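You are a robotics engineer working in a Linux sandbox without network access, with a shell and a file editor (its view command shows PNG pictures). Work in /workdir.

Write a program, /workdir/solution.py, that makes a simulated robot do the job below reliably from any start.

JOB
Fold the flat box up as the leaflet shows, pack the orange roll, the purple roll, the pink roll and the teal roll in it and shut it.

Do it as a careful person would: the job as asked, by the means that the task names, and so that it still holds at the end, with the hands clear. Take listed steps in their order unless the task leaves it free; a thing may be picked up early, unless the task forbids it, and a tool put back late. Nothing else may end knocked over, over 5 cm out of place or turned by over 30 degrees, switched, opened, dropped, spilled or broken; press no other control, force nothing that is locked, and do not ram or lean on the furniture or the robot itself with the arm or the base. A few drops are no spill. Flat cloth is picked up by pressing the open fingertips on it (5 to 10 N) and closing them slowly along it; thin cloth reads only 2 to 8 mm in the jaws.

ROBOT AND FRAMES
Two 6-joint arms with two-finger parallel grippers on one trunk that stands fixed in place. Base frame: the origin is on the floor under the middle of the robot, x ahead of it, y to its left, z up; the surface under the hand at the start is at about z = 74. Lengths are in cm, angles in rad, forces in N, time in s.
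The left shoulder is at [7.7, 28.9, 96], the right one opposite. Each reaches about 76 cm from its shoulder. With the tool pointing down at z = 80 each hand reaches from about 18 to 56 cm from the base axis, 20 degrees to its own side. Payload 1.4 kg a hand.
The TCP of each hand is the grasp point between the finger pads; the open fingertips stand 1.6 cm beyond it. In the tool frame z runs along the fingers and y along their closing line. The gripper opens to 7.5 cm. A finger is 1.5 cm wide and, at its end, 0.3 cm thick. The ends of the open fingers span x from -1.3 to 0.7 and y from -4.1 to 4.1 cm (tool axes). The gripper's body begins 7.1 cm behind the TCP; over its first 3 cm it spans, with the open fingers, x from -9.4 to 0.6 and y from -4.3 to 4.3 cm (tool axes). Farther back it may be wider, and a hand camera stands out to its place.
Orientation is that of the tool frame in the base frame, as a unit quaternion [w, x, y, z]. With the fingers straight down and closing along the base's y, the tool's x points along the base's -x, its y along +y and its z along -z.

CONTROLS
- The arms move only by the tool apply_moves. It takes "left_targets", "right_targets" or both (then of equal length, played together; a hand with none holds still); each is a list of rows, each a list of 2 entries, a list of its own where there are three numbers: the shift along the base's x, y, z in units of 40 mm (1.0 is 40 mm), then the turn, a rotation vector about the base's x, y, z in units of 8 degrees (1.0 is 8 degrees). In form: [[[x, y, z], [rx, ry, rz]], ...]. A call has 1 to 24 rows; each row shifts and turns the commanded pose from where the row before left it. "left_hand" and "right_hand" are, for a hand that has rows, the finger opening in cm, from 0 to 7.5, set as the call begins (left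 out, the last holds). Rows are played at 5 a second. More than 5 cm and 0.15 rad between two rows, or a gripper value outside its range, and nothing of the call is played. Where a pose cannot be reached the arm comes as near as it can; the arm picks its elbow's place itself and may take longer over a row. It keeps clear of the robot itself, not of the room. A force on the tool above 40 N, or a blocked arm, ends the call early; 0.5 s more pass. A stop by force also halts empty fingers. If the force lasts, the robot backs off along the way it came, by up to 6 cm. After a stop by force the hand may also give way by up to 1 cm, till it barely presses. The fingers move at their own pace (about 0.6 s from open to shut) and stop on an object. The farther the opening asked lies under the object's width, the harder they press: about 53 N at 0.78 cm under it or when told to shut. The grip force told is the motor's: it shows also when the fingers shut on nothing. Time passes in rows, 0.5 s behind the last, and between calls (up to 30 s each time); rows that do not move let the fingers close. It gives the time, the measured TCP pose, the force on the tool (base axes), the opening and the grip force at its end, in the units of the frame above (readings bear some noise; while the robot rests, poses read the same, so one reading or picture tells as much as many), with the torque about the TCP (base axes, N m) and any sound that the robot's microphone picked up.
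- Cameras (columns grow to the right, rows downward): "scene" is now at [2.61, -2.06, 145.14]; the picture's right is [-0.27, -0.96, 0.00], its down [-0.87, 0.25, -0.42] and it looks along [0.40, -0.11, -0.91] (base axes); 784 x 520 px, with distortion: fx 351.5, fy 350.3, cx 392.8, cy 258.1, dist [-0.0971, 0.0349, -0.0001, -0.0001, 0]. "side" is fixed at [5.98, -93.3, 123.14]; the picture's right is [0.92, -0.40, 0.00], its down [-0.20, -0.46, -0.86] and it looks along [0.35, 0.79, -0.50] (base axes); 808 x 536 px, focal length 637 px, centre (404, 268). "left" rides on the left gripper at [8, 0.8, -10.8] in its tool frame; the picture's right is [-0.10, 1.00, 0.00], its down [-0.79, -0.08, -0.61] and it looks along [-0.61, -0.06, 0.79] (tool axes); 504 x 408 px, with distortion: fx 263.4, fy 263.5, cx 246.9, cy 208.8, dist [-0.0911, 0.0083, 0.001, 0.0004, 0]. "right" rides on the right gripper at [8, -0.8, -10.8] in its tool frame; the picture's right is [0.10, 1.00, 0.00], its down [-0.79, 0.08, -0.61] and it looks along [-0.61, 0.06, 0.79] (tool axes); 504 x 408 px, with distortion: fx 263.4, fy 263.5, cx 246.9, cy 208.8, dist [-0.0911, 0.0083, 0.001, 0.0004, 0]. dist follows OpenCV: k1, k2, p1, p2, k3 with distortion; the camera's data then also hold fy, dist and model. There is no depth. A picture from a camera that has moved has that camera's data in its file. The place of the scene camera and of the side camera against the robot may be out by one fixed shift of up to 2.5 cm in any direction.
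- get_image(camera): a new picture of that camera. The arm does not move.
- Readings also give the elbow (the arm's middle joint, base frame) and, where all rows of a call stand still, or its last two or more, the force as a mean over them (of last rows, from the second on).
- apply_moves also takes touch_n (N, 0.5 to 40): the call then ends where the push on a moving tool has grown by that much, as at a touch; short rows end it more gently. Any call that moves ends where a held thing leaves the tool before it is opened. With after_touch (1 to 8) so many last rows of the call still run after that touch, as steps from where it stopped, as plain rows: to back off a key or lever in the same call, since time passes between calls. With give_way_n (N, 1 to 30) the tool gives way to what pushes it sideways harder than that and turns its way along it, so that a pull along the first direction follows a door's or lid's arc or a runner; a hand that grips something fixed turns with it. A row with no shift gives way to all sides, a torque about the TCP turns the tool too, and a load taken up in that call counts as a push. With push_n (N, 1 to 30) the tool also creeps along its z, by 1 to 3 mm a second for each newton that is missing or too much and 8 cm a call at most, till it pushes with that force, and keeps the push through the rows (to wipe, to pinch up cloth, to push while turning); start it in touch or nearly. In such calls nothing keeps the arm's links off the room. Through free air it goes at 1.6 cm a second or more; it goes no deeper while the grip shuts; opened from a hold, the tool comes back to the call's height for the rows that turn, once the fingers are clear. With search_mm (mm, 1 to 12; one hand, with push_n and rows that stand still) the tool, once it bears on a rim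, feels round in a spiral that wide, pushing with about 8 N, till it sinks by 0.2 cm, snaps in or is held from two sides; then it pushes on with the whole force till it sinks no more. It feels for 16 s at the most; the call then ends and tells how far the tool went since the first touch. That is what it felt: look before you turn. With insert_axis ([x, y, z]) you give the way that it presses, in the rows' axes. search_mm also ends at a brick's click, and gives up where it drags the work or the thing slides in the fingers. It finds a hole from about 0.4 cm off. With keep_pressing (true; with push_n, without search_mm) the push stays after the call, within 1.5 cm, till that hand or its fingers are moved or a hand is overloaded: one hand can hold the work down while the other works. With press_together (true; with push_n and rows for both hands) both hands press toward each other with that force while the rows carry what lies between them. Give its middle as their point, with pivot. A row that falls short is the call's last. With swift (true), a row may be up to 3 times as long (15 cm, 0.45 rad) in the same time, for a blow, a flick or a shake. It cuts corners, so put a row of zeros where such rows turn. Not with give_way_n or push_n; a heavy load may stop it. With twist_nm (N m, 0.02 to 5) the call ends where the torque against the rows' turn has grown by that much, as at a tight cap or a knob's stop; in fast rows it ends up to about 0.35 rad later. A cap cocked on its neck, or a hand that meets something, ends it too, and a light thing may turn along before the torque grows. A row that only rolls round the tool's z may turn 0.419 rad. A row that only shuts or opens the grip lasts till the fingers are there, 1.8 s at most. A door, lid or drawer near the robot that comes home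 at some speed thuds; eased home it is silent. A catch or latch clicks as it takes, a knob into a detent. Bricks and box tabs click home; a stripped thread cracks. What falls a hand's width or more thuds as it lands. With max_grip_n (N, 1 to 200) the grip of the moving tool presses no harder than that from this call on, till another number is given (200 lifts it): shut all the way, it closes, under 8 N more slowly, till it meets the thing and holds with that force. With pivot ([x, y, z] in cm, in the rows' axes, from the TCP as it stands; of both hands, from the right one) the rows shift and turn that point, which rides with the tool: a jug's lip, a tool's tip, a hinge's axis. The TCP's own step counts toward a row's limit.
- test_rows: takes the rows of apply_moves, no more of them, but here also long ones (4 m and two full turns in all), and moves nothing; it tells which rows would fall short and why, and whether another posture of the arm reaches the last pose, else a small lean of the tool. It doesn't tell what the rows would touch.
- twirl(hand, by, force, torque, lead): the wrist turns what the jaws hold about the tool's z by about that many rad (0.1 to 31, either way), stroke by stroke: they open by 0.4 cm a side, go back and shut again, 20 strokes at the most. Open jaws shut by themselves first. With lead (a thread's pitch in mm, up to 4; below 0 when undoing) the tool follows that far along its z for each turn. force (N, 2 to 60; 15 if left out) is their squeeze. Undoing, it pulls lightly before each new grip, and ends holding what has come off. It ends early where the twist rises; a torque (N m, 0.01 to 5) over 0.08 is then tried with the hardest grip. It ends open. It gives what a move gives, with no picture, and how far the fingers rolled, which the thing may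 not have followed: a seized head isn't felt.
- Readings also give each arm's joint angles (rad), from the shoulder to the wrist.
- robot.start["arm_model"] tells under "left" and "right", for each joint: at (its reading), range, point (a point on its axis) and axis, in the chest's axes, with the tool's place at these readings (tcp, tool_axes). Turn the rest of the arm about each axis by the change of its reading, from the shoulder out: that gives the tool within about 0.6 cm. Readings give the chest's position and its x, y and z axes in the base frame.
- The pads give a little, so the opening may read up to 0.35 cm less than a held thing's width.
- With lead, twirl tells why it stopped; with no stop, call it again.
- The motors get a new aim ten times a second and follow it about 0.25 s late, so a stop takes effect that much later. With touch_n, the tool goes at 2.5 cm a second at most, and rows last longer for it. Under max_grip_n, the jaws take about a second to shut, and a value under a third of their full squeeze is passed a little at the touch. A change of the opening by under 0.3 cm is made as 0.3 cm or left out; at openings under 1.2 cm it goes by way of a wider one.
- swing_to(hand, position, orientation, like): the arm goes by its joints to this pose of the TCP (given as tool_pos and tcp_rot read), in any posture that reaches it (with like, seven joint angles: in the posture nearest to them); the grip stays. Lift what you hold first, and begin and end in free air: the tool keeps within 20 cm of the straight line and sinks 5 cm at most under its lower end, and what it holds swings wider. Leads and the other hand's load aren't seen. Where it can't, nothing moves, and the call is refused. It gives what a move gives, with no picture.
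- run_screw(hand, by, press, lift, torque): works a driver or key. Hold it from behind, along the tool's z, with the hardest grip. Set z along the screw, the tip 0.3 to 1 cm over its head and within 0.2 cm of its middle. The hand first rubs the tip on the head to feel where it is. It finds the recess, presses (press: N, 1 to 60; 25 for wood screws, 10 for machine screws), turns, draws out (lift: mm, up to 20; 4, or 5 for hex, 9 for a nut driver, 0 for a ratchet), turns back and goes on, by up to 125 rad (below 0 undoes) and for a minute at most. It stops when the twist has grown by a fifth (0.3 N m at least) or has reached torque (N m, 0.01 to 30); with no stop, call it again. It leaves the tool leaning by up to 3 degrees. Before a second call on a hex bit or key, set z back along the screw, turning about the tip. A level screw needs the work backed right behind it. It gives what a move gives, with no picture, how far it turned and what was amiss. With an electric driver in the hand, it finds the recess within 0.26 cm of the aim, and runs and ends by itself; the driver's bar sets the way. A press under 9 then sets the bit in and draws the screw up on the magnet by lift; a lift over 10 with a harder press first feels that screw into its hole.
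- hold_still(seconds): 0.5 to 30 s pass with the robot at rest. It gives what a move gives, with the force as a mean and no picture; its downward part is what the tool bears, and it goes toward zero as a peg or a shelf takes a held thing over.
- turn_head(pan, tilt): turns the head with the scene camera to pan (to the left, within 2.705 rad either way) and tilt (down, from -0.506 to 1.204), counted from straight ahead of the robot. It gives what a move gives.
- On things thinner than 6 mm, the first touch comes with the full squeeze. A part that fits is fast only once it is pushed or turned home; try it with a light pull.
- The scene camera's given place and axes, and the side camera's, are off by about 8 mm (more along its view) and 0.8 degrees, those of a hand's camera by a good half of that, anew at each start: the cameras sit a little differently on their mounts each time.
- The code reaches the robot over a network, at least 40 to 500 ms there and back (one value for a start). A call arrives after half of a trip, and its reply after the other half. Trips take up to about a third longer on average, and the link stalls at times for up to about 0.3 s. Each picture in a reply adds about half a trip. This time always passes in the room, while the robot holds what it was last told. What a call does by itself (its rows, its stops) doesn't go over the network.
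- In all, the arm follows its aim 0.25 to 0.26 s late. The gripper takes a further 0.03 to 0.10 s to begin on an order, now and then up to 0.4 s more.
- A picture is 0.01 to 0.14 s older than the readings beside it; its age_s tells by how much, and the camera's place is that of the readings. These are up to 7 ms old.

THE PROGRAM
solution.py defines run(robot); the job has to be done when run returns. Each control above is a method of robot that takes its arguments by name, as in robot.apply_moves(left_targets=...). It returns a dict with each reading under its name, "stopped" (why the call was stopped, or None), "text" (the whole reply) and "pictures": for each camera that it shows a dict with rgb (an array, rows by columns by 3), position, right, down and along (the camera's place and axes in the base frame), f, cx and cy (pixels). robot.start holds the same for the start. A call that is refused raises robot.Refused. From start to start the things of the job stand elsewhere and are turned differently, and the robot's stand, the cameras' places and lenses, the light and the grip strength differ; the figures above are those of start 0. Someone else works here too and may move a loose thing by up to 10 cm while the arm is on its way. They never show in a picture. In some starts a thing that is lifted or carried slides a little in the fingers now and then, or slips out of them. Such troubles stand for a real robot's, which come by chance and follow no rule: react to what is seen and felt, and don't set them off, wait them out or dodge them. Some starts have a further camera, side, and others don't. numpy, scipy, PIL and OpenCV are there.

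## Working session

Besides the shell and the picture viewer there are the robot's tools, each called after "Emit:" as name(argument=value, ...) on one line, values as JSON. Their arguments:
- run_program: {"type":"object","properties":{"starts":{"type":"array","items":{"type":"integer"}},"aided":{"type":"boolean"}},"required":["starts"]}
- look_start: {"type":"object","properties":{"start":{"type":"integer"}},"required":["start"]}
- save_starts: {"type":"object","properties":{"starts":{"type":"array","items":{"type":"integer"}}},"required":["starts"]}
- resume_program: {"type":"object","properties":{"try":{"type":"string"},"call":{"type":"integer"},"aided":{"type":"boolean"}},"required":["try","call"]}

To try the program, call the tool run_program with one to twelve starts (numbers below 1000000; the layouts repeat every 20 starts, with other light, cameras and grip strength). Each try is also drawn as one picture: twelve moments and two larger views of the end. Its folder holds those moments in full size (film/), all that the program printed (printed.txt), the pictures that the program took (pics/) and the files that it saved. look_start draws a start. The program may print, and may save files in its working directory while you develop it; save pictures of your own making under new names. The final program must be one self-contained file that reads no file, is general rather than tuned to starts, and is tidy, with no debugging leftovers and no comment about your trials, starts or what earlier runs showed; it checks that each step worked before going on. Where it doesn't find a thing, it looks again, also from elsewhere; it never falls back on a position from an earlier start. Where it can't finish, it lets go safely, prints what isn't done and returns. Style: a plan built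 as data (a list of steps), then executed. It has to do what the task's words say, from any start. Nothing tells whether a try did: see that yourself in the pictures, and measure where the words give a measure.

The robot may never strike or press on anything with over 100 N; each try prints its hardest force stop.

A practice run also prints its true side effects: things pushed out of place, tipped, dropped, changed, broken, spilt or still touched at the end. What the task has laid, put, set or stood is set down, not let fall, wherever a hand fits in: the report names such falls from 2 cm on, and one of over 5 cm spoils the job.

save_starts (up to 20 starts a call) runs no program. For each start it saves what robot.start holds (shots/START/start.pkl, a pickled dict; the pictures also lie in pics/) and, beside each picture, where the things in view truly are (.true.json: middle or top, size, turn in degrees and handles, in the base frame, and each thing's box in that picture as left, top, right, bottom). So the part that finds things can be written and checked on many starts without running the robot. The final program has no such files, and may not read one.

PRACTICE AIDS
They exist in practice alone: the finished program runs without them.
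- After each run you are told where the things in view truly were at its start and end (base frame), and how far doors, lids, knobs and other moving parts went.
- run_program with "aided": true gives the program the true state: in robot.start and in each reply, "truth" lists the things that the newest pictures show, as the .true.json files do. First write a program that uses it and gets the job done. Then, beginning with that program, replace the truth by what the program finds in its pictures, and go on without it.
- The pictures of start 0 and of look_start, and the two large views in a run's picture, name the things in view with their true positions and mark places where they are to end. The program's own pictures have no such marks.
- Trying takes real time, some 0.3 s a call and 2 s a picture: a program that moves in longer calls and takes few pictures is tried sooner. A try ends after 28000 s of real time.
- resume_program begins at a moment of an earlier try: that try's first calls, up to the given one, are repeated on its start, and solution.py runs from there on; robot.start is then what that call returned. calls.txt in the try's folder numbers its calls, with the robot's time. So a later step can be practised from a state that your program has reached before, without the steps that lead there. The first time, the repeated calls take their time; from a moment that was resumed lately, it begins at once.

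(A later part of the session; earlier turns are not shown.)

```bash
cd /workdir; cat src/a_geom.py src/c_robot.py
```

```text
import copy

import cv2
import numpy as np
from scipy.spatial.transform import Rotation

# ---------------------------------------------------------------- geometry
# Lengths are in cm. Hinge angles and leans are in degrees, joint angles in radians.

TABLE = 74.0
X, Y, UP = np.eye(3)
HANDS = ("left", "right")


class Failed(Exception):
    """A step did not work."""


def vec(*values):
    return np.array(values, float)


def unit(v):
    return v / (np.linalg.norm(v, axis=-1, keepdims=True) + 1e-12)


def sin(degrees):
    return np.sin(np.radians(degrees))


def cos(degrees):
    return np.cos(np.radians(degrees))


def turn(axis, degrees):
    return cv2.Rodrigues(np.asarray(axis, float) * np.radians(degrees))[0]


def rotation_vector(R):
    return Rotation.from_matrix(R).as_rotvec()


def about(k, radians):
    """Rotations about base axis k, for an array of angles."""
    i, j = (k + 1) % 3, (k + 2) % 3
    R = np.zeros(np.shape(radians) + (3, 3))
    R[..., k, k] = 1
    R[..., i, i] = R[..., j, j] = np.cos(radians)
    R[..., j, i] = np.sin(radians)
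    R[..., i, j] = -R[..., j, i]
    return R


def between(a, b, t):
    """The pose a share t of the way from pose a to pose b."""
    return a[0] + (b[0] - a[0]) * t, cv2.Rodrigues(rotation_vector(b[1] @ a[1].T) * t)[0] @ a[1]


# ---------------------------------------------------------------- the arms' shape

SHOULDER, UPPER_ARM, FOREARM, WRIST = vec(2, 0, 0), vec(0, 0, 26.4), vec(24.5, 0, 6), vec(7.4, 0, 0)
WRIST_TO_TCP = vec(4.4, 0, 16.63)
TOOL_AT_ZERO = np.array([[0, 0, 1.0], [0, 1, 0], [-1, 0, 0]])
LOWEST = vec(-2.58, -1.536, -1.536, -1.536, -1.536, -2.059)
HIGHEST = vec(2.58, 2.059, 1.483, 1.536, 1.536, 2.059)
TIP = 1.6
WIDE = 7.4

# Balls (x, y, z, radius; tool axes) that cover a finger, counted from its pad, and the rest of the hand.
FINGER_BALLS = np.array([(x, y, z, r) for xs, y, z, r in (
    ((0,), .2, 1.0, .8), ((-.3, -1.6), .3, -.3, 1.0), ((-.4, -2.1, -3.5), .5, -2.0, 1.25),
    ((-.6, -3, -5.2), .9, -3.9, 1.5), ((-.7, -3.2, -5.7, -8), 1.2, -5.9, 1.7)) for x in xs])
HAND_BALLS = np.array([(x, y, -8.3, 2.4) for x in (-1.4, -4.4, -7.4) for y in (-2.4, 2.4)]
                      + [(-4.4, 0, z, 3.3) for z in (-10.5, -13.5, -16.5)]
                      + [(1, 0, -11, 1.2), (3.5, 0, -11, 1.2), (6, 0, -11, 1.2), (8.8, 0, -11.8, 2.2)])


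class Linkage:
    """Kinematics of one arm. Joints are counted from the pose with the upper arm up and the hand ahead."""

    def __init__(self, base):
        self.base = base

    def frames(self, q):
        """Joint places, joint axes and the tool's pose."""
        yaw = about(2, q[..., 0])
        upper, fore, pitch = (yaw @ about(1, q[..., 1:n].sum(-1)) for n in (2, 3, 4))
        R = pitch @ about(2, q[..., 4]) @ about(0, q[..., 5]) @ TOOL_AT_ZERO
        shoulder = self.base + yaw @ SHOULDER
        elbow = shoulder + upper @ UPPER_ARM
        bend = elbow + fore @ FOREARM
        wrist = bend + pitch @ WRIST
        places = np.stack([self.base + 0 * wrist, shoulder, elbow, bend, wrist, wrist], -2)
        axes = np.stack([yaw[..., 2], yaw[..., 1], yaw[..., 1], yaw[..., 1], pitch[..., 2], R[..., 2]], -2)
        return places, axes, wrist + R @ WRIST_TO_TCP, R

    def pose(self, q):
        return self.frames(q)[2:]

    def jacobian(self, q, point=None):
        places, axes, p, _ = self.frames(q)
        return np.vstack([np.cross(axes, (p if point is None else point) - places).T, axes.T])

    def joints(self, p, R):
        """The joints for a pose; NaN beyond the arm's length."""
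        w = p - R @ WRIST_TO_TCP - self.base
        yaw = np.arctan2(w[..., 1], w[..., 0])
        M = about(2, -yaw) @ R @ TOOL_AT_ZERO.T
        pitch = np.arctan2(-M[..., 2, 0], M[..., 0, 0])
        out = np.hypot(w[..., 0], w[..., 1]) - SHOULDER[0] - WRIST[0] * np.cos(pitch)
        up = w[..., 2] + WRIST[0] * np.sin(pitch)
        a, b = UPPER_ARM[2], np.linalg.norm(FOREARM)
        c = (out ** 2 + up ** 2 - a * a - b * b) / (2 * a * b)
        bend = np.arccos(np.where(np.abs(c) < 1, c, np.nan))
        shoulder = np.arctan2(out, up) - np.arctan2(b * np.sin(bend), a + b * np.cos(bend))
        elbow = bend - np.arctan2(FOREARM[0], FOREARM[2])
        return np.stack([yaw, shoulder, elbow, pitch - shoulder - elbow,
                         np.arcsin(np.clip(M[..., 1, 0], -1, 1)), np.arctan2(-M[..., 1, 2], M[..., 1, 1])], -1)

    def balls(self, q, opening):
        """Centres and radii of balls that cover the arm: the fingers first, the camera last."""
        places, axes, p, R = self.frames(q)
        shoulder, elbow, bend, wrist = (places[..., k, :] for k in (1, 2, 3, 4))
        crook = elbow + about(2, q[..., 0]) @ about(1, q[..., 1] + q[..., 2]) @ vec(3, 0, 5.5)
        links = [shoulder + (elbow - shoulder) * t for t in (.3, .55, .8, 1)]
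        links += [crook + (bend - crook) * t for t in (0, .25, .5, .75, 1)] + [wrist + 4.5 * axes[..., 4, :]]
        finger = FINGER_BALLS + [0, opening / 2, 0, 0]
        hand = np.vstack([finger, finger * [1, -1, 1, 1], HAND_BALLS])
        on_hand = p[..., None, :] + hand[:, :3] @ np.swapaxes(R, -1, -2)
        n = 2 * len(finger)
        centres = np.concatenate([on_hand[..., :n, :], np.stack(links, -2), on_hand[..., n:, :]], -2)
        return centres, np.r_[hand[:n, 3], np.full(len(links), 4.2), hand[n:, 3]]


# ---------------------------------------------------------------- the box's shape
# Box axes: the origin is in the middle of the base, on the table; y points to the front wall,
# x to the side that is called far.

HALF = 0.15


def mirrored(outline):
    return [(-x, y) for x, y in outline[::-1]]


SIDE = [(8.15, -8.3), (12.07, -8.3), (12.07, 8.3), (8.15, 8.3)]
FRONT_EAR = [(8.38, 8.3), (11.9, 8.3), (11.9, 11.45), (10.95, 13.3), (8.38, 13.3)]
BACK_EAR = [(8.38, -12.9), (10.95, -12.9), (11.9, -11.1), (11.9, -8.3), (8.38, -8.3)]
WING = [(7.7, -28.25), (10.8, -27.05), (10.8, -16.5), (10.3, -15.4), (9.4, -14.3), (8.5, -13.6), (7.7, -13.25)]
SLOTS = [[(x, 7.85), (x + 3.6, 7.85), (x + 3.6, 8.2), (x, 8.2)] for x in (-6.3, 2.7)]

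# Each panel on the flat blank: its parent, the middle of its crease, the way it points from there,
# its outline (counter-clockwise) and which sides of that outline are cut edges.
PANELS = {
    "base": (None, None, None, [(-8.15, -8.66), (8.15, -8.66), (8.15, 8.67), (-8.15, 8.67)], ()),
    "far side": ("base", (8.15, 0), X, SIDE, (1,)),
    "near side": ("base", (-8.15, 0), -X, mirrored(SIDE), (1,)),
    "far front ear": ("far side", (10.15, 8.3), Y, FRONT_EAR, (1, 2, 3, 4)),
    "near front ear": ("near side", (-10.15, 8.3), Y, mirrored(FRONT_EAR), (0, 1, 2, 4)),
    "far back ear": ("far side", (10.15, -8.3), -Y, BACK_EAR, (0, 1, 2, 4)),
    "near back ear": ("near side", (-10.15, -8.3), -Y, mirrored(BACK_EAR), (1, 2, 3, 4)),
    "front wall": ("base", (0, 8.67), Y, [(-8.2, 8.67), (8.2, 8.67), (8.2, 12.56), (-8.2, 12.56)], (1, 3)),
    "wall top": ("front wall", (0, 12.56), Y, [(-7.85, 12.56), (7.85, 12.56), (7.85, 13.24), (-7.85, 13.24)], (1, 3)),
    "inner wall": ("wall top", (0, 13.24), Y, [(-7.85, 13.24), (7.85, 13.24), (7.55, 16.95), (-7.55, 16.95)], (1, 2, 3)),
    "back wall": ("base", (0, -8.66), -Y, [(-8.15, -12.58), (8.15, -12.58), (8.15, -8.66), (-8.15, -8.66)], (1, 3)),
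    "lid": ("back wall", (0, -12.58), -Y, [(-7.7, -28.85), (7.7, -28.85), (7.7, -12.58), (-7.7, -12.58)], ()),
    "far wing": ("lid", (7.7, -21.5), X, WING, (0, 1, 2, 3, 4, 5)),
    "near wing": ("lid", (-7.7, -21.5), -X, mirrored(WING), (0, 1, 2, 3, 4, 5)),
    "flap": ("lid", (0, -28.85), -Y, [(-6.05, -31.95), (6.05, -31.95), (7.2, -28.85), (-7.2, -28.85)], (0, 1, 3)),
}
NAMES = list(PANELS)


def family(name):
    """A panel and all that hang on it."""
    return [name] + [n for child in NAMES if PANELS[child][0] == name for n in family(child)]


def panel_planes():
    """Each panel as the planes (normal, offset) round it, its two faces first, and which of them are cut."""
    planes, cut = np.zeros((len(NAMES), 9, 4)), np.zeros((len(NAMES), 9), bool)
    planes[:] = (0, 0, 1, HALF)
    planes[:, 1] = (0, 0, -1, HALF)
    for k, name in enumerate(NAMES):
        outline = np.array(PANELS[name][3])
        along = unit(np.roll(outline, -1, 0) - outline)
        normal = np.c_[along[:, 1], -along[:, 0]]
        planes[k, 2:2 + len(outline)] = np.c_[normal, np.zeros(len(outline)), (normal * outline).sum(1)]
        cut[k, [2 + i for i in PANELS[name][4]]] = True
    return planes, cut


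def edge_points(step=0.4):
    """Points on both rims of all edges but the tabs', with their tangents and their panels' numbers."""
    edges = [(k, PANELS[n][3], i) for k, n in enumerate(NAMES) for i in range(len(PANELS[n][3]))]
    edges += [(0, slot[::-1], i) for slot in SLOTS for i in (0, 2)]
    points, tangents, owners = [], [], []
    for k, outline, i in edges:
        a, b = vec(*outline[i], 0), vec(*outline[(i + 1) % len(outline)], 0)
        length = np.linalg.norm(b - a)
        count = max(1, int((length - .4) / step))
        for t in (np.arange(count) + .5) / count * (length - .4) + .2:
            point = a + unit(b - a) * t
            for z in () if point[1] > 16.9 and 2.6 < abs(point[0]) < 6.4 else (HALF, -HALF):
                points.append(point + UP * z)
                tangents.append(unit(b - a))
                owners.append(k)
    return np.array(points), np.array(tangents), np.array(owners)


PLANES, CUT = panel_planes()
EDGE_POINTS, EDGE_TANGENTS, EDGE_OWNERS = edge_points()


class Box:
    """Where the box lies (x, y, heading) and how far each crease is folded."""

    def __init__(self, place, angles=None):
        self.place = np.array(place, float)
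        self.angles = dict(angles or {name: 0.0 for name in NAMES[1:]})
        self.R = turn(UP, self.place[2])
        self.origin = vec(*self.place[:2], TABLE)
        frames = {"base": (self.R, self.origin + UP * HALF)}
        for name in NAMES[1:]:
            parent, crease, way = PANELS[name][:3]
            R, shift = frames[parent]
            Q, crease = turn(np.cross(way, UP), self.angles[name]), vec(*crease, 0)
            frames[name] = R @ Q, shift + R @ (crease - Q @ crease)
        self.turns, self.shifts = (np.array([frames[n][i] for n in NAMES]) for i in (0, 1))

    def folded(self, changes):
        return Box(self.place, {**self.angles, **changes})

    def at(self, point):
        """A point in box axes, in the base frame."""
        return self.origin + np.asarray(point, float) @ self.R.T

    def on(self, name, point):
        """A point of a panel, given as on the flat blank, in the base frame."""
        k = NAMES.index(name)
        return self.shifts[k] + np.asarray(point, float) @ self.turns[k].T

    def crease(self, name):
        """The middle and the axis of a panel's crease."""
        _, middle, way = PANELS[name][:3]
        return self.on(name, vec(*middle, 0)), self.turns[NAMES.index(name)] @ np.cross(way, UP)

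    def planes(self):
        normals = PLANES[..., :3] @ self.turns.transpose(0, 2, 1)
        return normals, PLANES[..., 3] + (normals * self.shifts[:, None]).sum(-1)

    def distance(self, points):
        """About how far points are from the card."""
        normals, offsets = self.planes()
        out = (points @ normals.reshape(-1, 3).T).reshape(points.shape[:-1] + offsets.shape) - offsets
        return np.hypot(np.maximum(out[..., :2].max(-1), 0), np.maximum(out[..., 2:].max(-1), 0)).min(-1)

    def cast(self, eye, rays):
        """What rays meet (0 nothing, 1 a cut edge, 2 a face of the card) and how far away."""
        normals, offsets = self.planes()
        slope = (rays @ normals.reshape(-1, 3).T).reshape((-1,) + offsets.shape) + 1e-12
        t = (offsets - normals @ eye) / slope
        entry = np.where(slope < 0, t, -np.inf)
        depth = entry.max(-1)
        depth[(depth > np.where(slope > 0, t, np.inf).min(-1)) | (depth < 0)] = np.inf
        rows, first = np.arange(len(rays)), depth.argmin(1)
        depth, plane = depth[rows, first], entry[rows, first].argmax(1)
        kind = np.where(np.isinf(depth), 0, np.where(CUT[first, plane], 1, 2))
        spot = (eye + rays * np.where(kind > 0, depth, 0)[:, None] - self.origin) @ self.R
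        for slot in SLOTS:
            kind[(first == 0) & ((spot[:, :2] > slot[0]) & (spot[:, :2] < slot[2])).all(1)] = 1
        return kind, depth


# ---------------------------------------------------------------- moving the arms

STIFFNESS = vec(8000, 8000, 8000, 1000, 1000, 1000)        # of the motors, N cm / rad
FLEX = vec(2, 2, 3, 10, 10, 10) * 1e-5                     # of what the motors do not read, rad / N cm
STICTION = vec(.0065, .020, .0165, .015, .015, .014)       # how far friction lets a joint trail, rad
PLATFORM = vec(-40, -42, 79), vec(17, 42, 86)              # corners of the plate that carries the arms
ERRORS = {"left": slice(3, 9), "right": slice(9, 15), "scene": slice(15, 21)}


class Stopped(Failed):
    """The robot ended a move early."""


def wrench(force, lever=(0, 0, 0)):
    """A force that acts at lever from the TCP."""
    return np.r_[force, np.cross(lever, force)]


def block_distance(points, low, high):
    return np.linalg.norm(np.maximum(np.maximum(low - points, points - high), 0), axis=-1)


class Arm(Linkage):
    """One arm. Its true joints are the read ones plus an offset that the hand camera measures."""

    def __init__(self, name, start):
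        points = np.array(start["arm_model"][name]["point"]) @ np.array(start["chest axes"]) + start["chest position"]
        super().__init__(vec(*points[0, :2], points[1, 2]))
        self.name = name
        self.offset = np.zeros(6)
        self.mounts = []
        self.read(start)
        self.accept()
        (p, R), view = self.reading, View(start["pictures"][name])
        self.camera = R.T @ (view.eye - p), R.T @ view.R

    def read(self, reply):
        w, *xyz = reply[self.name + "_tcp_rot"]
        self.reading = vec(*reply[self.name + "_tool_pos"]), Rotation.from_quat([*xyz, w]).as_matrix()
        self.felt = vec(*reply[self.name + "_force"], *np.multiply(reply[self.name + "_torque"], 100))
        self.opening = reply[self.name + "_opening"]
        self.squeeze = reply[self.name + "_finger_force"]

    def accept(self):
        """Take the measured pose as the commanded one, as the robot does after a stop."""
        self.told = self.reading
        self.aim = self.joints(*self.reading)
        self.slack, self.trim, self.load = np.zeros((3, 6))

    @property
    def q(self):
        q = self.joints(*self.reading) + self.offset
        torque = self.jacobian(q).T @ self.felt
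        return q + FLEX * (torque - np.clip(torque, -STICTION * STIFFNESS, STICTION * STIFFNESS))

    @property
    def now(self):
        return self.pose(self.q)

    @property
    def goal(self):
        return self.aim + self.offset

    def margin(self, q):
        """How far joints are from their limits; negative where they cannot be reached."""
        q = q - self.offset
        return np.nan_to_num(np.minimum(q - LOWEST, HIGHEST - q).min(-1), nan=-1)

    def give(self, q, load):
        """How far the joints yield to a load that the hand exerts."""
        return (self.jacobian(q).T @ load) * (1 / STIFFNESS + FLEX)

    def command(self, q, load):
        """The pose to command so that the arm, for all its friction, gets to joints q and exerts load there."""
        aim = q - self.offset
        self.slack = np.clip(self.slack + 5 * (aim - self.aim), -STICTION, STICTION)
        self.aim, self.load = aim, load
        ahead = aim + self.slack + self.trim + self.give(q, load)
        self.told = self.pose(np.clip(ahead, LOWEST + .004, HIGHEST - .004))
        return self.told


class Robot:
    """The two arms, and what is known of the things round them."""

    def __init__(self, api):
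        self.api = api
        self.arms = {name: Arm(name, api.start) for name in HANDS}
        self.box = None
        self.leaflet = None
        self.low_things = []
        self.scene_error = np.zeros(6)
        self.doubt = np.diag(np.r_[np.zeros(15), 1.5, 1.5, 1.5, .012, .012, .012] ** 2)
        for name, arm in self.arms.items():
            J = arm.jacobian(arm.q)[:3]
            self.doubt[ERRORS[name], ERRORS[name]] = np.linalg.inv(np.diag(np.radians([1.5, 3, 3, 4, 2.5, 2.5]) ** -2) + J.T @ J)

    def take(self, reply):
        for arm in self.arms.values():
            arm.read(reply)
        return reply

    def play(self, paths, grips=None, loads=None, squeeze=None, wait=0, **options):
        """Play joint paths, one row a point. A hand's load grows to the given one over the first rows."""
        count = max(map(len, paths.values())) + wait
        poses = {}
        for name, path in paths.items():
            arm = self.arms[name]
            if arm.margin(np.array(path)).min() < -.03:
                raise Failed(f"the {name} arm cannot reach there")
        for name, path in paths.items():
            arm = self.arms[name]
            before, after = arm.load, (loads or {}).get(name, np.zeros(6))
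            shares = np.minimum(1, np.arange(1, count + 1) / min(4, count))[:, None]
            ramp = after if np.ndim(after) == 2 else before + (after - before) * shares
            poses[name] = [arm.told] + [arm.command(path[min(i, len(path) - 1)], ramp[min(i, len(ramp) - 1)])
                                        for i in range(count)]
        rows = {name: [] for name in paths}
        for i in range(count):
            steps = {name: (p[i + 1][0] - p[i][0], rotation_vector(p[i + 1][1] @ p[i][1].T)) for name, p in poses.items()}
            parts = 1 + int(max(max(np.linalg.norm(a) / 4.5, np.linalg.norm(b) / .14) for a, b in steps.values()))
            for name, (a, b) in steps.items():
                rows[name] += [[list(a / 4 / parts), list(np.degrees(b) / 8 / parts)]] * parts
        options.update({name + "_hand": float(np.clip(width, 0, 7.5)) for name, width in (grips or {}).items()})
        if squeeze:
            options["max_grip_n"] = squeeze
        for i in range(0, max(map(len, rows.values())), 24):
            reply = self.take(self.api.apply_moves(**{n + "_targets": r[i:i + 24] for n, r in rows.items()}, **options))
            if reply["stopped"]:
                for name, arm in self.arms.items():
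                    if name in paths or name in reply["stopped"]:
                        arm.accept()
                raise Stopped(reply["stopped"])
        return reply

    def move(self, arm, *poses, step=1.5, swing=5, grip=None, load=None, **options):
        """Move one hand through poses on straight lines, by step cm or swing degrees a row at most."""
        path, last = [], arm.pose(arm.goal)
        for pose in poses or [last]:
            angle = np.degrees(np.linalg.norm(rotation_vector(pose[1] @ last[1].T)))
            count = max(1, int(np.ceil(max(np.linalg.norm(pose[0] - last[0]) / step, angle / swing))))
            path += [arm.joints(*between(last, pose, (i + 1) / count)) for i in range(count)]
            last = pose
        return self.play({arm.name: path}, None if grip is None else {arm.name: grip},
                         None if load is None else {arm.name: load}, **options)

    def settle(self, arm, within=.12):
        """Trim the command until the free hand is where it was sent."""
        for _ in range(4):
            error = arm.goal - arm.q
            effects = arm.jacobian(arm.q, arm.now[0] + TIP * arm.now[1][:, 2]) * error * vec(1, 1, 1, 8, 8, 8)[:, None]
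            if np.linalg.norm(effects.sum(1)) < within:
                return
            wrong = np.linalg.norm(effects, axis=0) > within / 2
            arm.trim = np.clip(arm.trim + error * wrong * .8, -.04, .04)
            arm.slack = np.where(wrong, np.sign(error) * STICTION, arm.slack)
            self.move(arm, wait=1)

    def other(self, arm):
        return self.arms["left" if arm.name == "right" else "right"]

    def clearance(self, arm, q, opening, box=None, touching=False, other=True):
        """How far the arm stays from everything at joints q. Touching fingers are not kept off card and table."""
        centres, radii = arm.balls(np.nan_to_num(q), opening)
        soft = centres[..., 2] - TABLE
        if box or self.box:
            soft = np.minimum(soft, (box or self.box).distance(centres))
        if touching:
            soft[..., :2 * len(FINGER_BALLS)] = np.inf
        gaps = [soft, block_distance(centres, *PLATFORM)]
        if self.leaflet is not None:
            gaps.append((centres - self.leaflet[0]) @ self.leaflet[1])
        for middle, radius, top in self.low_things:
            out = np.maximum(np.linalg.norm(centres[..., :2] - middle[:2], axis=-1) - radius, 0)
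            gaps.append(np.hypot(out, np.maximum(centres[..., 2] - top, 0)))
        if other:
            partner = self.other(arm)
            places, sizes = partner.balls(partner.goal if other is True else other[0], partner.opening if other is True else other[1])
            squares = (centres ** 2).sum(-1)[..., None] + (places ** 2).sum(-1) - 2 * centres @ places.T
            gaps.append((np.sqrt(np.maximum(squares, 0)) - sizes).min(-1) - 2)
        return (np.min(gaps, 0) - radii).min(-1)

    def travel(self, arm, pose, grip=None):
        """Go to a pose through free air, round whatever is in the way."""
        start, end = arm.goal, arm.joints(*pose)
        if arm.margin(end) < 0:
            raise Failed(f"the {arm.name} arm cannot reach there")
        width = max(arm.opening, grip or 0)

        def line(*stops):
            return np.concatenate([np.linspace(a, b, 2 + int(np.abs((b - a) * vec(55, 45, 40, 30, 28, 22)).max() / 2.5))[1:]
                                   for a, b in zip(stops, stops[1:])])

        def raised(q, by):
            p, R = arm.pose(q)
            options = [arm.joints(p + UP * by, turn(np.cross(p - arm.base, UP) / 45, lean) @ R) for lean in (0, 15, 30, 50)]
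            return next((o for o in options if arm.margin(o) > 0), q)

        ends = self.clearance(arm, np.array([start, end]), width)
        routes = [()] + [(raised(start, a), raised(end, b)) for a, b in ((4, 4), (9, 9), (3, 14), (14, 3), (18, 18))]
        random = np.random.default_rng(0)
        for _ in range(150):
            via = np.clip(raised((start + end) / 2, 8) + random.normal(0, .4, 6), LOWEST + .1, HIGHEST - .1)
            routes.append((raised(start, random.uniform(0, 14)), via, raised(end, random.uniform(0, 14))))
        best = -np.inf, None
        for route in routes:
            path = line(start, *route, end)
            steps = np.arange(1, len(path) + 1)
            wanted = np.minimum(2.5, np.minimum(ends[0] - .2 + .2 * steps, ends[1] - .4 + .2 * steps[::-1]))
            spare = (self.clearance(arm, path, width) - wanted).min()
            best = max(best, (spare, path), key=lambda pair: pair[0])
            if spare >= 0:
                break
        if best[0] < -1.5:
            raise Failed(f"no free way for the {arm.name} hand")
        arm.trim = np.zeros(6)
        self.play({arm.name: best[1]}, None if grip is None else {arm.name: grip}, wait=2)

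    # ------------------------------------------------------------ looking

    def view(self, camera):
        """A new picture. A hand camera's pose is corrected by all that is known of its arm."""
        view = View(self.api.get_image(camera=camera)["pictures"][camera])
        if camera in self.arms:
            arm = self.arms[camera]
            place, axes = arm.camera
            arm.reading = placed(view.eye, view.R @ axes.T, place)
            if len(arm.mounts) < 5 and (arm.opening > 5 or not arm.mounts):
                arm.mounts.append(mount_shift(view, arm.reading, arm.opening))
            p, R = arm.now
            view.eye, view.R = p + R @ (place + np.median(arm.mounts, 0)), R @ axes
        else:
            view.shift(self.scene_error)
        balls = [[part[:-4 if name == camera else None] for part in arm.balls(arm.q, arm.opening)]
                 for name, arm in self.arms.items()]
        view.balls = np.vstack([b[0] for b in balls]), np.concatenate([b[1] for b in balls]) + .1
        return view

    def look(self, camera, ranges=None, slid=.6):
        """Measure the box with a camera, and with it that camera's own errors.

        ranges gives for each crease in doubt the span that its angle may lie in;
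        slid is how far the box may have moved.
        """
        view, box, ranges = self.view(camera), self.box, ranges or {}
        doubt = self.doubt + np.diag(np.r_[slid, slid, 3 * slid, np.zeros(18)] ** 2)
        link = np.zeros((6, 21))
        link[:, :3] = -np.array([[*X, 0, 0, 0], [*Y, 0, 0, 0], np.radians([*np.cross(UP, view.eye - box.origin), *UP])]).T
        arm = self.arms.get(camera)
        link[:, ERRORS[camera]] = arm.jacobian(arm.q, view.eye) if arm else np.eye(6)
        prior = link @ doubt @ link.T + np.diag(vec(.15, .15, .15, .007, .007, .007) ** 2)
        loose = {name: 3.0 for name in NAMES[1:] if box.angles[name] and name not in ranges}
        fit = best_fit(view, box, prior, loose if arm else {}, ranges)
        self.seen = fit
        if not fit.good:
            raise Failed("the box is not seen where it should be")
        gain = doubt @ link.T @ np.linalg.inv(prior)
        change = gain @ fit.change
        self.doubt = doubt - gain @ (prior - fit.spread) @ gain.T
        for name, each in self.arms.items():
            each.offset = each.offset + change[ERRORS[name]]
        self.scene_error = self.scene_error + change[ERRORS["scene"]]
        self.box = Box(box.place + change[:3], fit.box.angles)
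        return fit
```

```bash
cd /workdir; cat src/b_vision.py src/d_fold.py src/e_thumb.py
```

```text
# ---------------------------------------------------------------- pictures

def sample(image, pixels):
    """The image's values at pixels, which have two leading axes."""
    pixels = np.asarray(pixels, np.float32)
    return cv2.remap(image, pixels[..., 0], pixels[..., 1], cv2.INTER_LINEAR, borderMode=cv2.BORDER_REPLICATE)


class View:
    """A picture with its camera. Balls stand for the arms in it."""

    def __init__(self, picture):
        self.rgb = np.asarray(picture["rgb"])
        self.eye = np.array(picture["position"], float)
        self.R = Rotation.from_matrix(np.array([picture[k] for k in ("right", "down", "along")]).T).as_matrix()
        self.focal = vec(picture["f"], picture.get("fy", picture["f"]))
        self.centre = vec(picture["cx"], picture["cy"])
        self.lens = np.array(picture.get("dist", [0] * 5), float)
        self.size = np.array(self.rgb.shape[1::-1])
        self.balls = np.zeros((0, 3)), np.zeros(0)
        smooth = cv2.GaussianBlur(self.rgb.astype(np.float32), (0, 0), .7)
        self.brown, self.light = smooth[..., 0] - smooth[..., 2], smooth.mean(-1)

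    def shift(self, change):
        self.eye = self.eye + change[:3]
        self.R = cv2.Rodrigues(np.array(change[3:6]))[0] @ self.R

    def project(self, points):
        q = (points - self.eye) @ self.R
        u = q[..., :2] / np.maximum(q[..., 2:], 1e-3)
        u = u * np.minimum(1, 1.7 / (np.linalg.norm(u, axis=-1, keepdims=True) + 1e-9))
        r = (u * u).sum(-1, keepdims=True)
        k1, k2, p1, p2, k3 = self.lens
        tilt = vec(p2, p1)
        return (u * (1 + r * (k1 + r * (k2 + r * k3)) + 2 * (u @ tilt)[..., None]) + r * tilt) * self.focal + self.centre

    def on_plane(self, pixels, z):
        K = np.array([[self.focal[0], 0, self.centre[0]], [0, self.focal[1], self.centre[1]], [0, 0, 1]])
        u = cv2.undistortPointsIter(np.array(pixels, float).reshape(-1, 1, 2), K, self.lens, None, None, (3, 30, 1e-7))
        rays = np.c_[u[:, 0], np.ones(len(u))] @ self.R.T
        return self.eye + rays * ((z - self.eye[2]) / rays[:, 2:])

    def sees(self, points, border=5):
        """Whether points are in the picture and not behind an arm."""
        pixels = self.project(points)
        rays, centres = unit(points - self.eye), self.balls[0] - self.eye
        along = rays @ centres.T
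        hidden = ((centres ** 2).sum(1) - along ** 2 < self.balls[1] ** 2) & (along > 0)
        hidden &= along - self.balls[1] < np.linalg.norm(points - self.eye, axis=1)[:, None]
        return (pixels > border).all(1) & (pixels < self.size - border - 1).all(1) & ~hidden.any(1)


# The outline of a finger as its camera sees it: x, distance beyond the pad, z (tool axes).
FINGER_BACK = np.array([(.55, .07, 1.56), (.55, .28, 1.56), (.55, .75, -1.1), (.55, 2.34, -4.9)])
FINGER_PAD = np.array([(.3, .07, 1.8), (-.7, .07, 1.73), (-1.4, .07, 1.07), (-4.2, .07, -3.07)])


def mount_shift(view, pose, opening):
    """How far a hand camera sits off its told place (tool axes), found from the fingers' outline."""
    points, tangents = [], []
    for side in (-1, 1):
        for line, way in ((FINGER_BACK, 1), (FINGER_PAD, -1)):
            line = (line + [0, opening / 2, 0]) * [1, side, 1]
            for a, b in zip(line, line[1:]):
                count = int(np.clip(np.linalg.norm(b - a) * 6, 2, 14))
                points += [a + (b - a) * (i + .5) / count for i in range(count)]
                tangents += [unit(b - a) * way * side] * count
    p, R = pose
    points, tangents = np.array(points) @ R.T + p, np.array(tangents) @ R.T
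    normals = unit(view.project(points + .05 * tangents) - view.project(points))[:, ::-1] * [1, -1]
    light = np.log(view.light + 40)
    best = np.zeros(3)
    for step, count, width in ((.17, 10, 3), (.05, 4, 1.5), (.02, 3, 1.2)):
        shifts = best + np.stack(np.meshgrid(*[np.arange(-count, count + 1) * step] * 3), -1).reshape(-1, 3)
        pixels = view.project(points - (shifts @ R.T)[:, None])
        rise = sample(light, pixels + normals * width) - sample(light, pixels - normals * width)
        best = shifts[np.clip(rise, -.2, .4).mean(1).argmax()]
    steps = np.arange(-3, 3.1, .25)
    for _ in range(2):
        pixels = view.project(points - R @ best)
        rise = np.maximum(np.diff(sample(view.light, pixels[:, None] + normals[:, None] * steps[:, None])), 1e-3) ** 2
        offsets = (rise * (steps[1:] - .125)).sum(1) / rise.sum(1)
        J = ((view.project(points - R @ best - .01 * R.T[:, None]) - pixels) * normals).sum(-1).T / .01
        weight = 1 / (1 + (offsets / .7) ** 2)
        best = best + np.linalg.solve((J.T * weight) @ J, (J.T * weight) @ offsets)
    return best


def card_edges(view, box, names=NAMES):
    """Points where the card's brown should end in the picture, the pixel ways out of it, and their panels."""
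    pick = np.isin(EDGE_OWNERS, [NAMES.index(n) for n in names])
    owners = EDGE_OWNERS[pick]
    points = np.einsum("nij,nj->ni", box.turns[owners], EDGE_POINTS[pick]) + box.shifts[owners]
    tangents = np.einsum("nij,nj->ni", box.turns[owners], EDGE_TANGENTS[pick])
    seen = view.sees(points)
    points, tangents, owners = points[seen], tangents[seen], owners[seen]
    depth = np.linalg.norm(points - view.eye, axis=1)
    across = unit(np.cross(tangents, points - view.eye)) * (depth / view.focal[0])[:, None]
    kinds, depths = box.cast(view.eye, unit(np.concatenate([points + k * across for k in (-1.6, -.3, .3, 1.6)]) - view.eye))
    face, depths = (kinds == 2).reshape(4, -1), depths.reshape(4, -1)
    good = (face[0] == face[1]) & (face[2] == face[3]) & (face[1] != face[2]) & (depths[1:3].min(0) > depth - .5)
    across *= np.where(face[0], 1, -1)[:, None]
    along = unit(view.project(points + .05 * tangents) - view.project(points))
    normals = along[:, ::-1] * [1, -1]
    normals *= np.sign(((view.project(points + across) - view.project(points)) * normals).sum(1))[:, None]
    return points[good], normals[good], owners[good]


def brown_drop(view, pixels, normals, width=1.5):
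    """How sharply the brown ends at pixels; about 0.3 at a clear edge."""
    inside, outside = pixels - normals * width, pixels + normals * width
    return (sample(view.brown, inside) - sample(view.brown, outside)) / (sample(view.light, inside) + 15)


def edge_offsets(view, points, normals, reach):
    """How many pixels from each point the brown really ends, and whether it does."""
    steps = np.arange(-reach, reach + .1, .5)
    pixels = view.project(points)[:, None] + normals[:, None] * steps[:, None]
    drop = brown_drop(view, pixels, normals[:, None])
    best = (np.minimum(drop, .25) + .2 * drop - .08 * (steps / reach) ** 2).argmax(1)
    weight = np.exp(-.5 * ((steps - steps[best, None]) / 1.2) ** 2) * np.maximum(drop, 1e-3) ** 3
    return (weight * steps).sum(1) / weight.sum(1), drop[np.arange(len(best)), best] > .07


def edge_score(view, box, names, slack=1.5):
    """Evidence for these panels' being as the box has them: edges found count for it, missing ones against."""
    points, normals, _ = card_edges(view, box, names)
    if not len(points):
        return 0.0
    pixels = view.project(points)[:, None] + normals[:, None] * vec(-slack, 0, slack)[:, None]
    drop = (brown_drop(view, pixels, normals[:, None]) * [.8, 1, .8]).max(1)
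    return float((np.clip(drop, 0, .2) / .2 - .3).sum())


class Fit:
    """A camera's pose against the box, and some creases, fitted to the card's edges.

    prior is the covariance of the camera's shift and turn; creases gives each free crease's spread.
    """

    def __init__(self, view, box, prior, creases, reaches, start=np.zeros(6), names=NAMES):
        self.view = view = copy.copy(view)
        view.shift(start)
        known = np.diag(np.r_[np.zeros(6), [1 / spread ** 2 for spread in creases.values()]])
        known[:6, :6] = np.linalg.inv(prior)
        total, information, self.agree, self.count = np.r_[start, np.zeros(len(creases))], known, 0, 0
        for reach in reaches:
            points, normals, owners = card_edges(view, box, names)
            if len(points) < 8:
                break
            offsets, found = edge_offsets(view, points, normals, reach)
            motions = [-axis + 0 * points for axis in np.eye(3)] + [-np.cross(axis, points - view.eye) for axis in np.eye(3)]
            for name in creases:
                middle, axis = box.crease(name)
                moved = np.isin(owners, [NAMES.index(n) for n in family(name)])
                motions.append(np.cross(axis, points - middle) * moved[:, None] * np.radians(1))
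            J = ((view.project(points + 1e-4 * np.array(motions)) - view.project(points)) * normals).sum(-1).T / 1e-4
            change = np.zeros(len(total))
            for scale in np.geomspace(reach, max(.7, reach / 6), 6):
                weight = found / (1 + ((offsets - J @ change) / scale) ** 2) ** 2 / (2.5 * scale) ** 2
                information = (J.T * weight) @ J + known
                change = np.linalg.solve(information, (J.T * weight) @ offsets - known @ total)
            total += change
            view.shift(change)
            box = box.folded({n: box.angles[n] + d for n, d in zip(creases, change[6:])})
            self.agree, self.count = int((found & (np.abs(offsets - J @ change) < 1.5)).sum()), len(points)
        self.box, self.change, spread = box, total[:6], np.linalg.inv(information)
        self.spread, self.spreads = spread[:6, :6], dict(zip(creases, np.sqrt(np.diag(spread)[6:])))
        self.score = edge_score(view, box, NAMES, 1) - self.change @ known[:6, :6] @ self.change

    @property
    def good(self):
        return self.agree >= max(30, .6 * self.count)


def best_fit(view, box, prior, loose, ranges):
    """The best of several fits. loose gives the spread of creases that are about known, ranges the span of the rest."""
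    pixels = view.focal[0] * np.sqrt(np.trace(prior[:3, :3]) / np.sum((view.eye - box.origin) ** 2) + np.trace(prior[3:, 3:]))
    reaches = [r for r in (40, 30, 20, 14, 9) if r < 2 * pixels] + [6, 4, 3]
    unsure = {n for name in ranges for n in family(name)}
    starts = [np.zeros(6)]
    if pixels > 12:
        starts += list(np.random.default_rng(0).multivariate_normal(np.zeros(6), prior, 5))
    sure = [n for n in NAMES if n not in unsure]
    fits = [Fit(view, box, prior, loose, reaches, start, names) for start in starts for names in ([sure, NAMES] if ranges else [sure])]
    best = max(fits, key=lambda fit: fit.score)
    free = {**loose, **{name: 8.0 for name in ranges}}
    for name in list(ranges) * min(2, len(ranges)):
        seed, angles = best, np.arange(ranges[name][0], ranges[name][1] + 1, 2.0)
        scores = np.array([edge_score(seed.view, seed.box.folded({name: a}), family(name)) for a in angles])
        peaks = [i for i in np.argsort(-scores) if scores[i] >= scores[max(0, i - 3):i + 4].max()]
        fits = [Fit(view, seed.box.folded({name: angles[i]}), prior, free, (6, 4, 3), seed.change) for i in peaks[:4]]
        best = max(fits, key=lambda fit: fit.score)
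    return best


# ---------------------------------------------------------------- placing a hand

def tool(line, roll=0, lean=0, flip=1):
    """Fingers down and closing along the level way line. roll lifts the finger on that side,
    lean swings the fingers to the left of line, and flip = -1 puts the camera on the other side."""
    y = line * flip
    return turn(np.cross(line, UP), roll) @ turn(line, lean) @ np.c_[np.cross(UP, y), y, -UP]


def placed(point, R, tip=(0, 0, TIP)):
    """The pose that brings a point of the tool to a point in the room."""
    return point - R @ np.asarray(tip, float), R


def lifted(pose, by):
    return pose[0] + UP * by, pose[1]


def merit(robot, arm, poses, opening=WIDE, **options):
    """How well the arm takes all these poses: negative if one is out of reach or not clear."""
    q = arm.joints(np.array([p for p, _ in poses]), np.array([R for _, R in poses]))
    margin = arm.margin(q).min()
    if margin < 0 or np.abs(np.diff(q[:, 5])).max(initial=0) > 2.5:
        return margin - 9
    return min(margin * 10 - .4, robot.clearance(arm, q, opening, touching=True, **options).min())


def choose(options, rate, what):
    """The option with the highest rating, which has to be positive."""
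    options = list(options)
    ratings = [rate(option) for option in options]
    if max(ratings) <= 0:
        raise Failed(f"no way to {what}")
    return options[int(np.argmax(ratings))]


# ---------------------------------------------------------------- folding a panel off the table

CREASE_TORQUE = 42      # N cm, about what a long crease takes
PRESS = 21              # N, with which the thumb holds the card down


def springs_back_to(angle):
    return max(.65 * angle - 10, 0)


class ThumbFold:
    """One finger, the thumb, holds the card down inside a crease. The other pad takes the panel
    by its edge, and the hand rolls over the thumb while the jaws close."""

    def __init__(self, box, name, width, inset, along, lean, flip):
        self.name, self.width, self.inset, self.along, self.lean, self.flip = name, width, inset, along, lean, flip
        self.aim_at(box)

    def aim_at(self, box):
        middle, self.axis = box.crease(self.name)
        self.out = unit(np.cross(UP, self.axis))
        self.thumb = middle + self.axis * self.along - self.out * self.inset + UP * HALF

    def edge(self, angle, roll):
        """The panel's edge as seen from the thumb's tip: along the closing line, and up the fingers."""
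        out = self.inset + self.width * cos(angle) + HALF * sin(angle)
        up = self.width * sin(angle) - HALF * (1 + cos(angle)) - .28 * sin(np.maximum(roll, 0))
        return out * cos(roll) + up * sin(roll), up * cos(roll) - out * sin(roll)

    def gap(self, angle, roll):
        """The opening at which the finger touches the panel: its pad the edge, or later its tip the face."""
        if angle - roll < 90:
            return self.edge(angle, roll)[0]
        return (HALF + self.inset * sin(angle) + (HALF + .28 * sin(roll)) * cos(angle)) / sin(angle - roll)

    def roll(self, angle, depth):
        """The roll at which the edge lies depth up the pad."""
        rolls = np.arange(-4, 60, .25)
        return rolls[np.abs(self.edge(angle, rolls)[1] - depth).argmin()]

    def grip(self, roll, opening):
        R = tool(self.out, roll, self.lean, self.flip)
        return R, vec(.55 * np.sign(self.lean * self.flip), -self.flip * opening / 2, TIP)

    def pose(self, roll, opening, back=0):
        R, tip = self.grip(roll, opening)
        return placed(self.thumb + UP * .28 * sin(max(roll, 0)), R, tip + [0, 0, back])

    def load(self, roll, opening, press, twist=0, inward=0):
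        R, tip = self.grip(roll, opening)
        return wrench(-UP * press - self.out * inward, R @ tip) + np.r_[0, 0, 0, self.axis * twist]

    def stages(self, start, goal, most_roll):
        """Angle, roll and opening, from the panel's angle at rest to as near the goal as one grip gets."""
        depth = min(self.edge(start, -2.5)[1], 1.2)
        stages = []
        for angle in np.arange(start, goal + 1, 2.0):
            roll = self.roll(angle, depth)
            if roll > most_roll and angle - most_roll < 65 or self.inset + self.width * cos(angle) < .5:
                break
            roll = min(roll, most_roll, 14 + (180 - angle) * .65)
            stages.append((angle, roll, self.gap(angle, roll)))
        return stages

    def effort(self, angle, roll, opening):
        """The squeeze that the crease needs, and the twist that the wrist has to add."""
        torque = CREASE_TORQUE * min(1, .55 + angle / 150)
        lean = angle - roll
        if lean < 90:
            squeeze = max(11, torque / self.width * sin(lean) * 1.2)
            return squeeze, (torque / self.width - 11 * sin(lean)) / max(cos(lean), .5) * opening
        lever = (opening * cos(roll) - self.inset - HALF * sin(angle)) * cos(angle) + (opening * sin(roll) + HALF) * sin(angle)
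        return 30, torque / lever * cos(lean) * opening


def plan_thumb_fold(robot, arm, name, width, start, goal, places):
    inset = min(5.0, 6.75 - width * cos(start))
    plans = []
    for most_roll in (36, 30, 24):
        for along in places:
            for lean in (0, -10, 10, -20, 20, -30, 30):
                for flip in (1, -1):
                    fold = ThumbFold(robot.box, name, width, inset, along, lean, flip)
                    stages = fold.stages(start, goal, most_roll)
                    first, steepest = stages[0], max(stages, key=lambda stage: stage[1])
                    poses = [fold.pose(first[1], WIDE, 7), fold.pose(*first[1:]), fold.pose(*steepest[1:]), fold.pose(*stages[-1][1:])]
                    rating = merit(robot, arm, poses)
                    if rating > 0:
                        q = arm.joints(*poses[2])
                        give = arm.give(q, fold.load(*steepest[1:], PRESS))
                        rating = min(rating, 10 * arm.margin(q + give), 1.2) - abs(lean) / 100 - abs(along) / 40 - np.abs(give).max()
                    plans.append((rating + .5, fold, stages))
        best = max(plans, key=lambda plan: plan[0])
        if best[0] > .5:
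            return best[1:]
    raise Failed(f"no way to fold the {name}")
```

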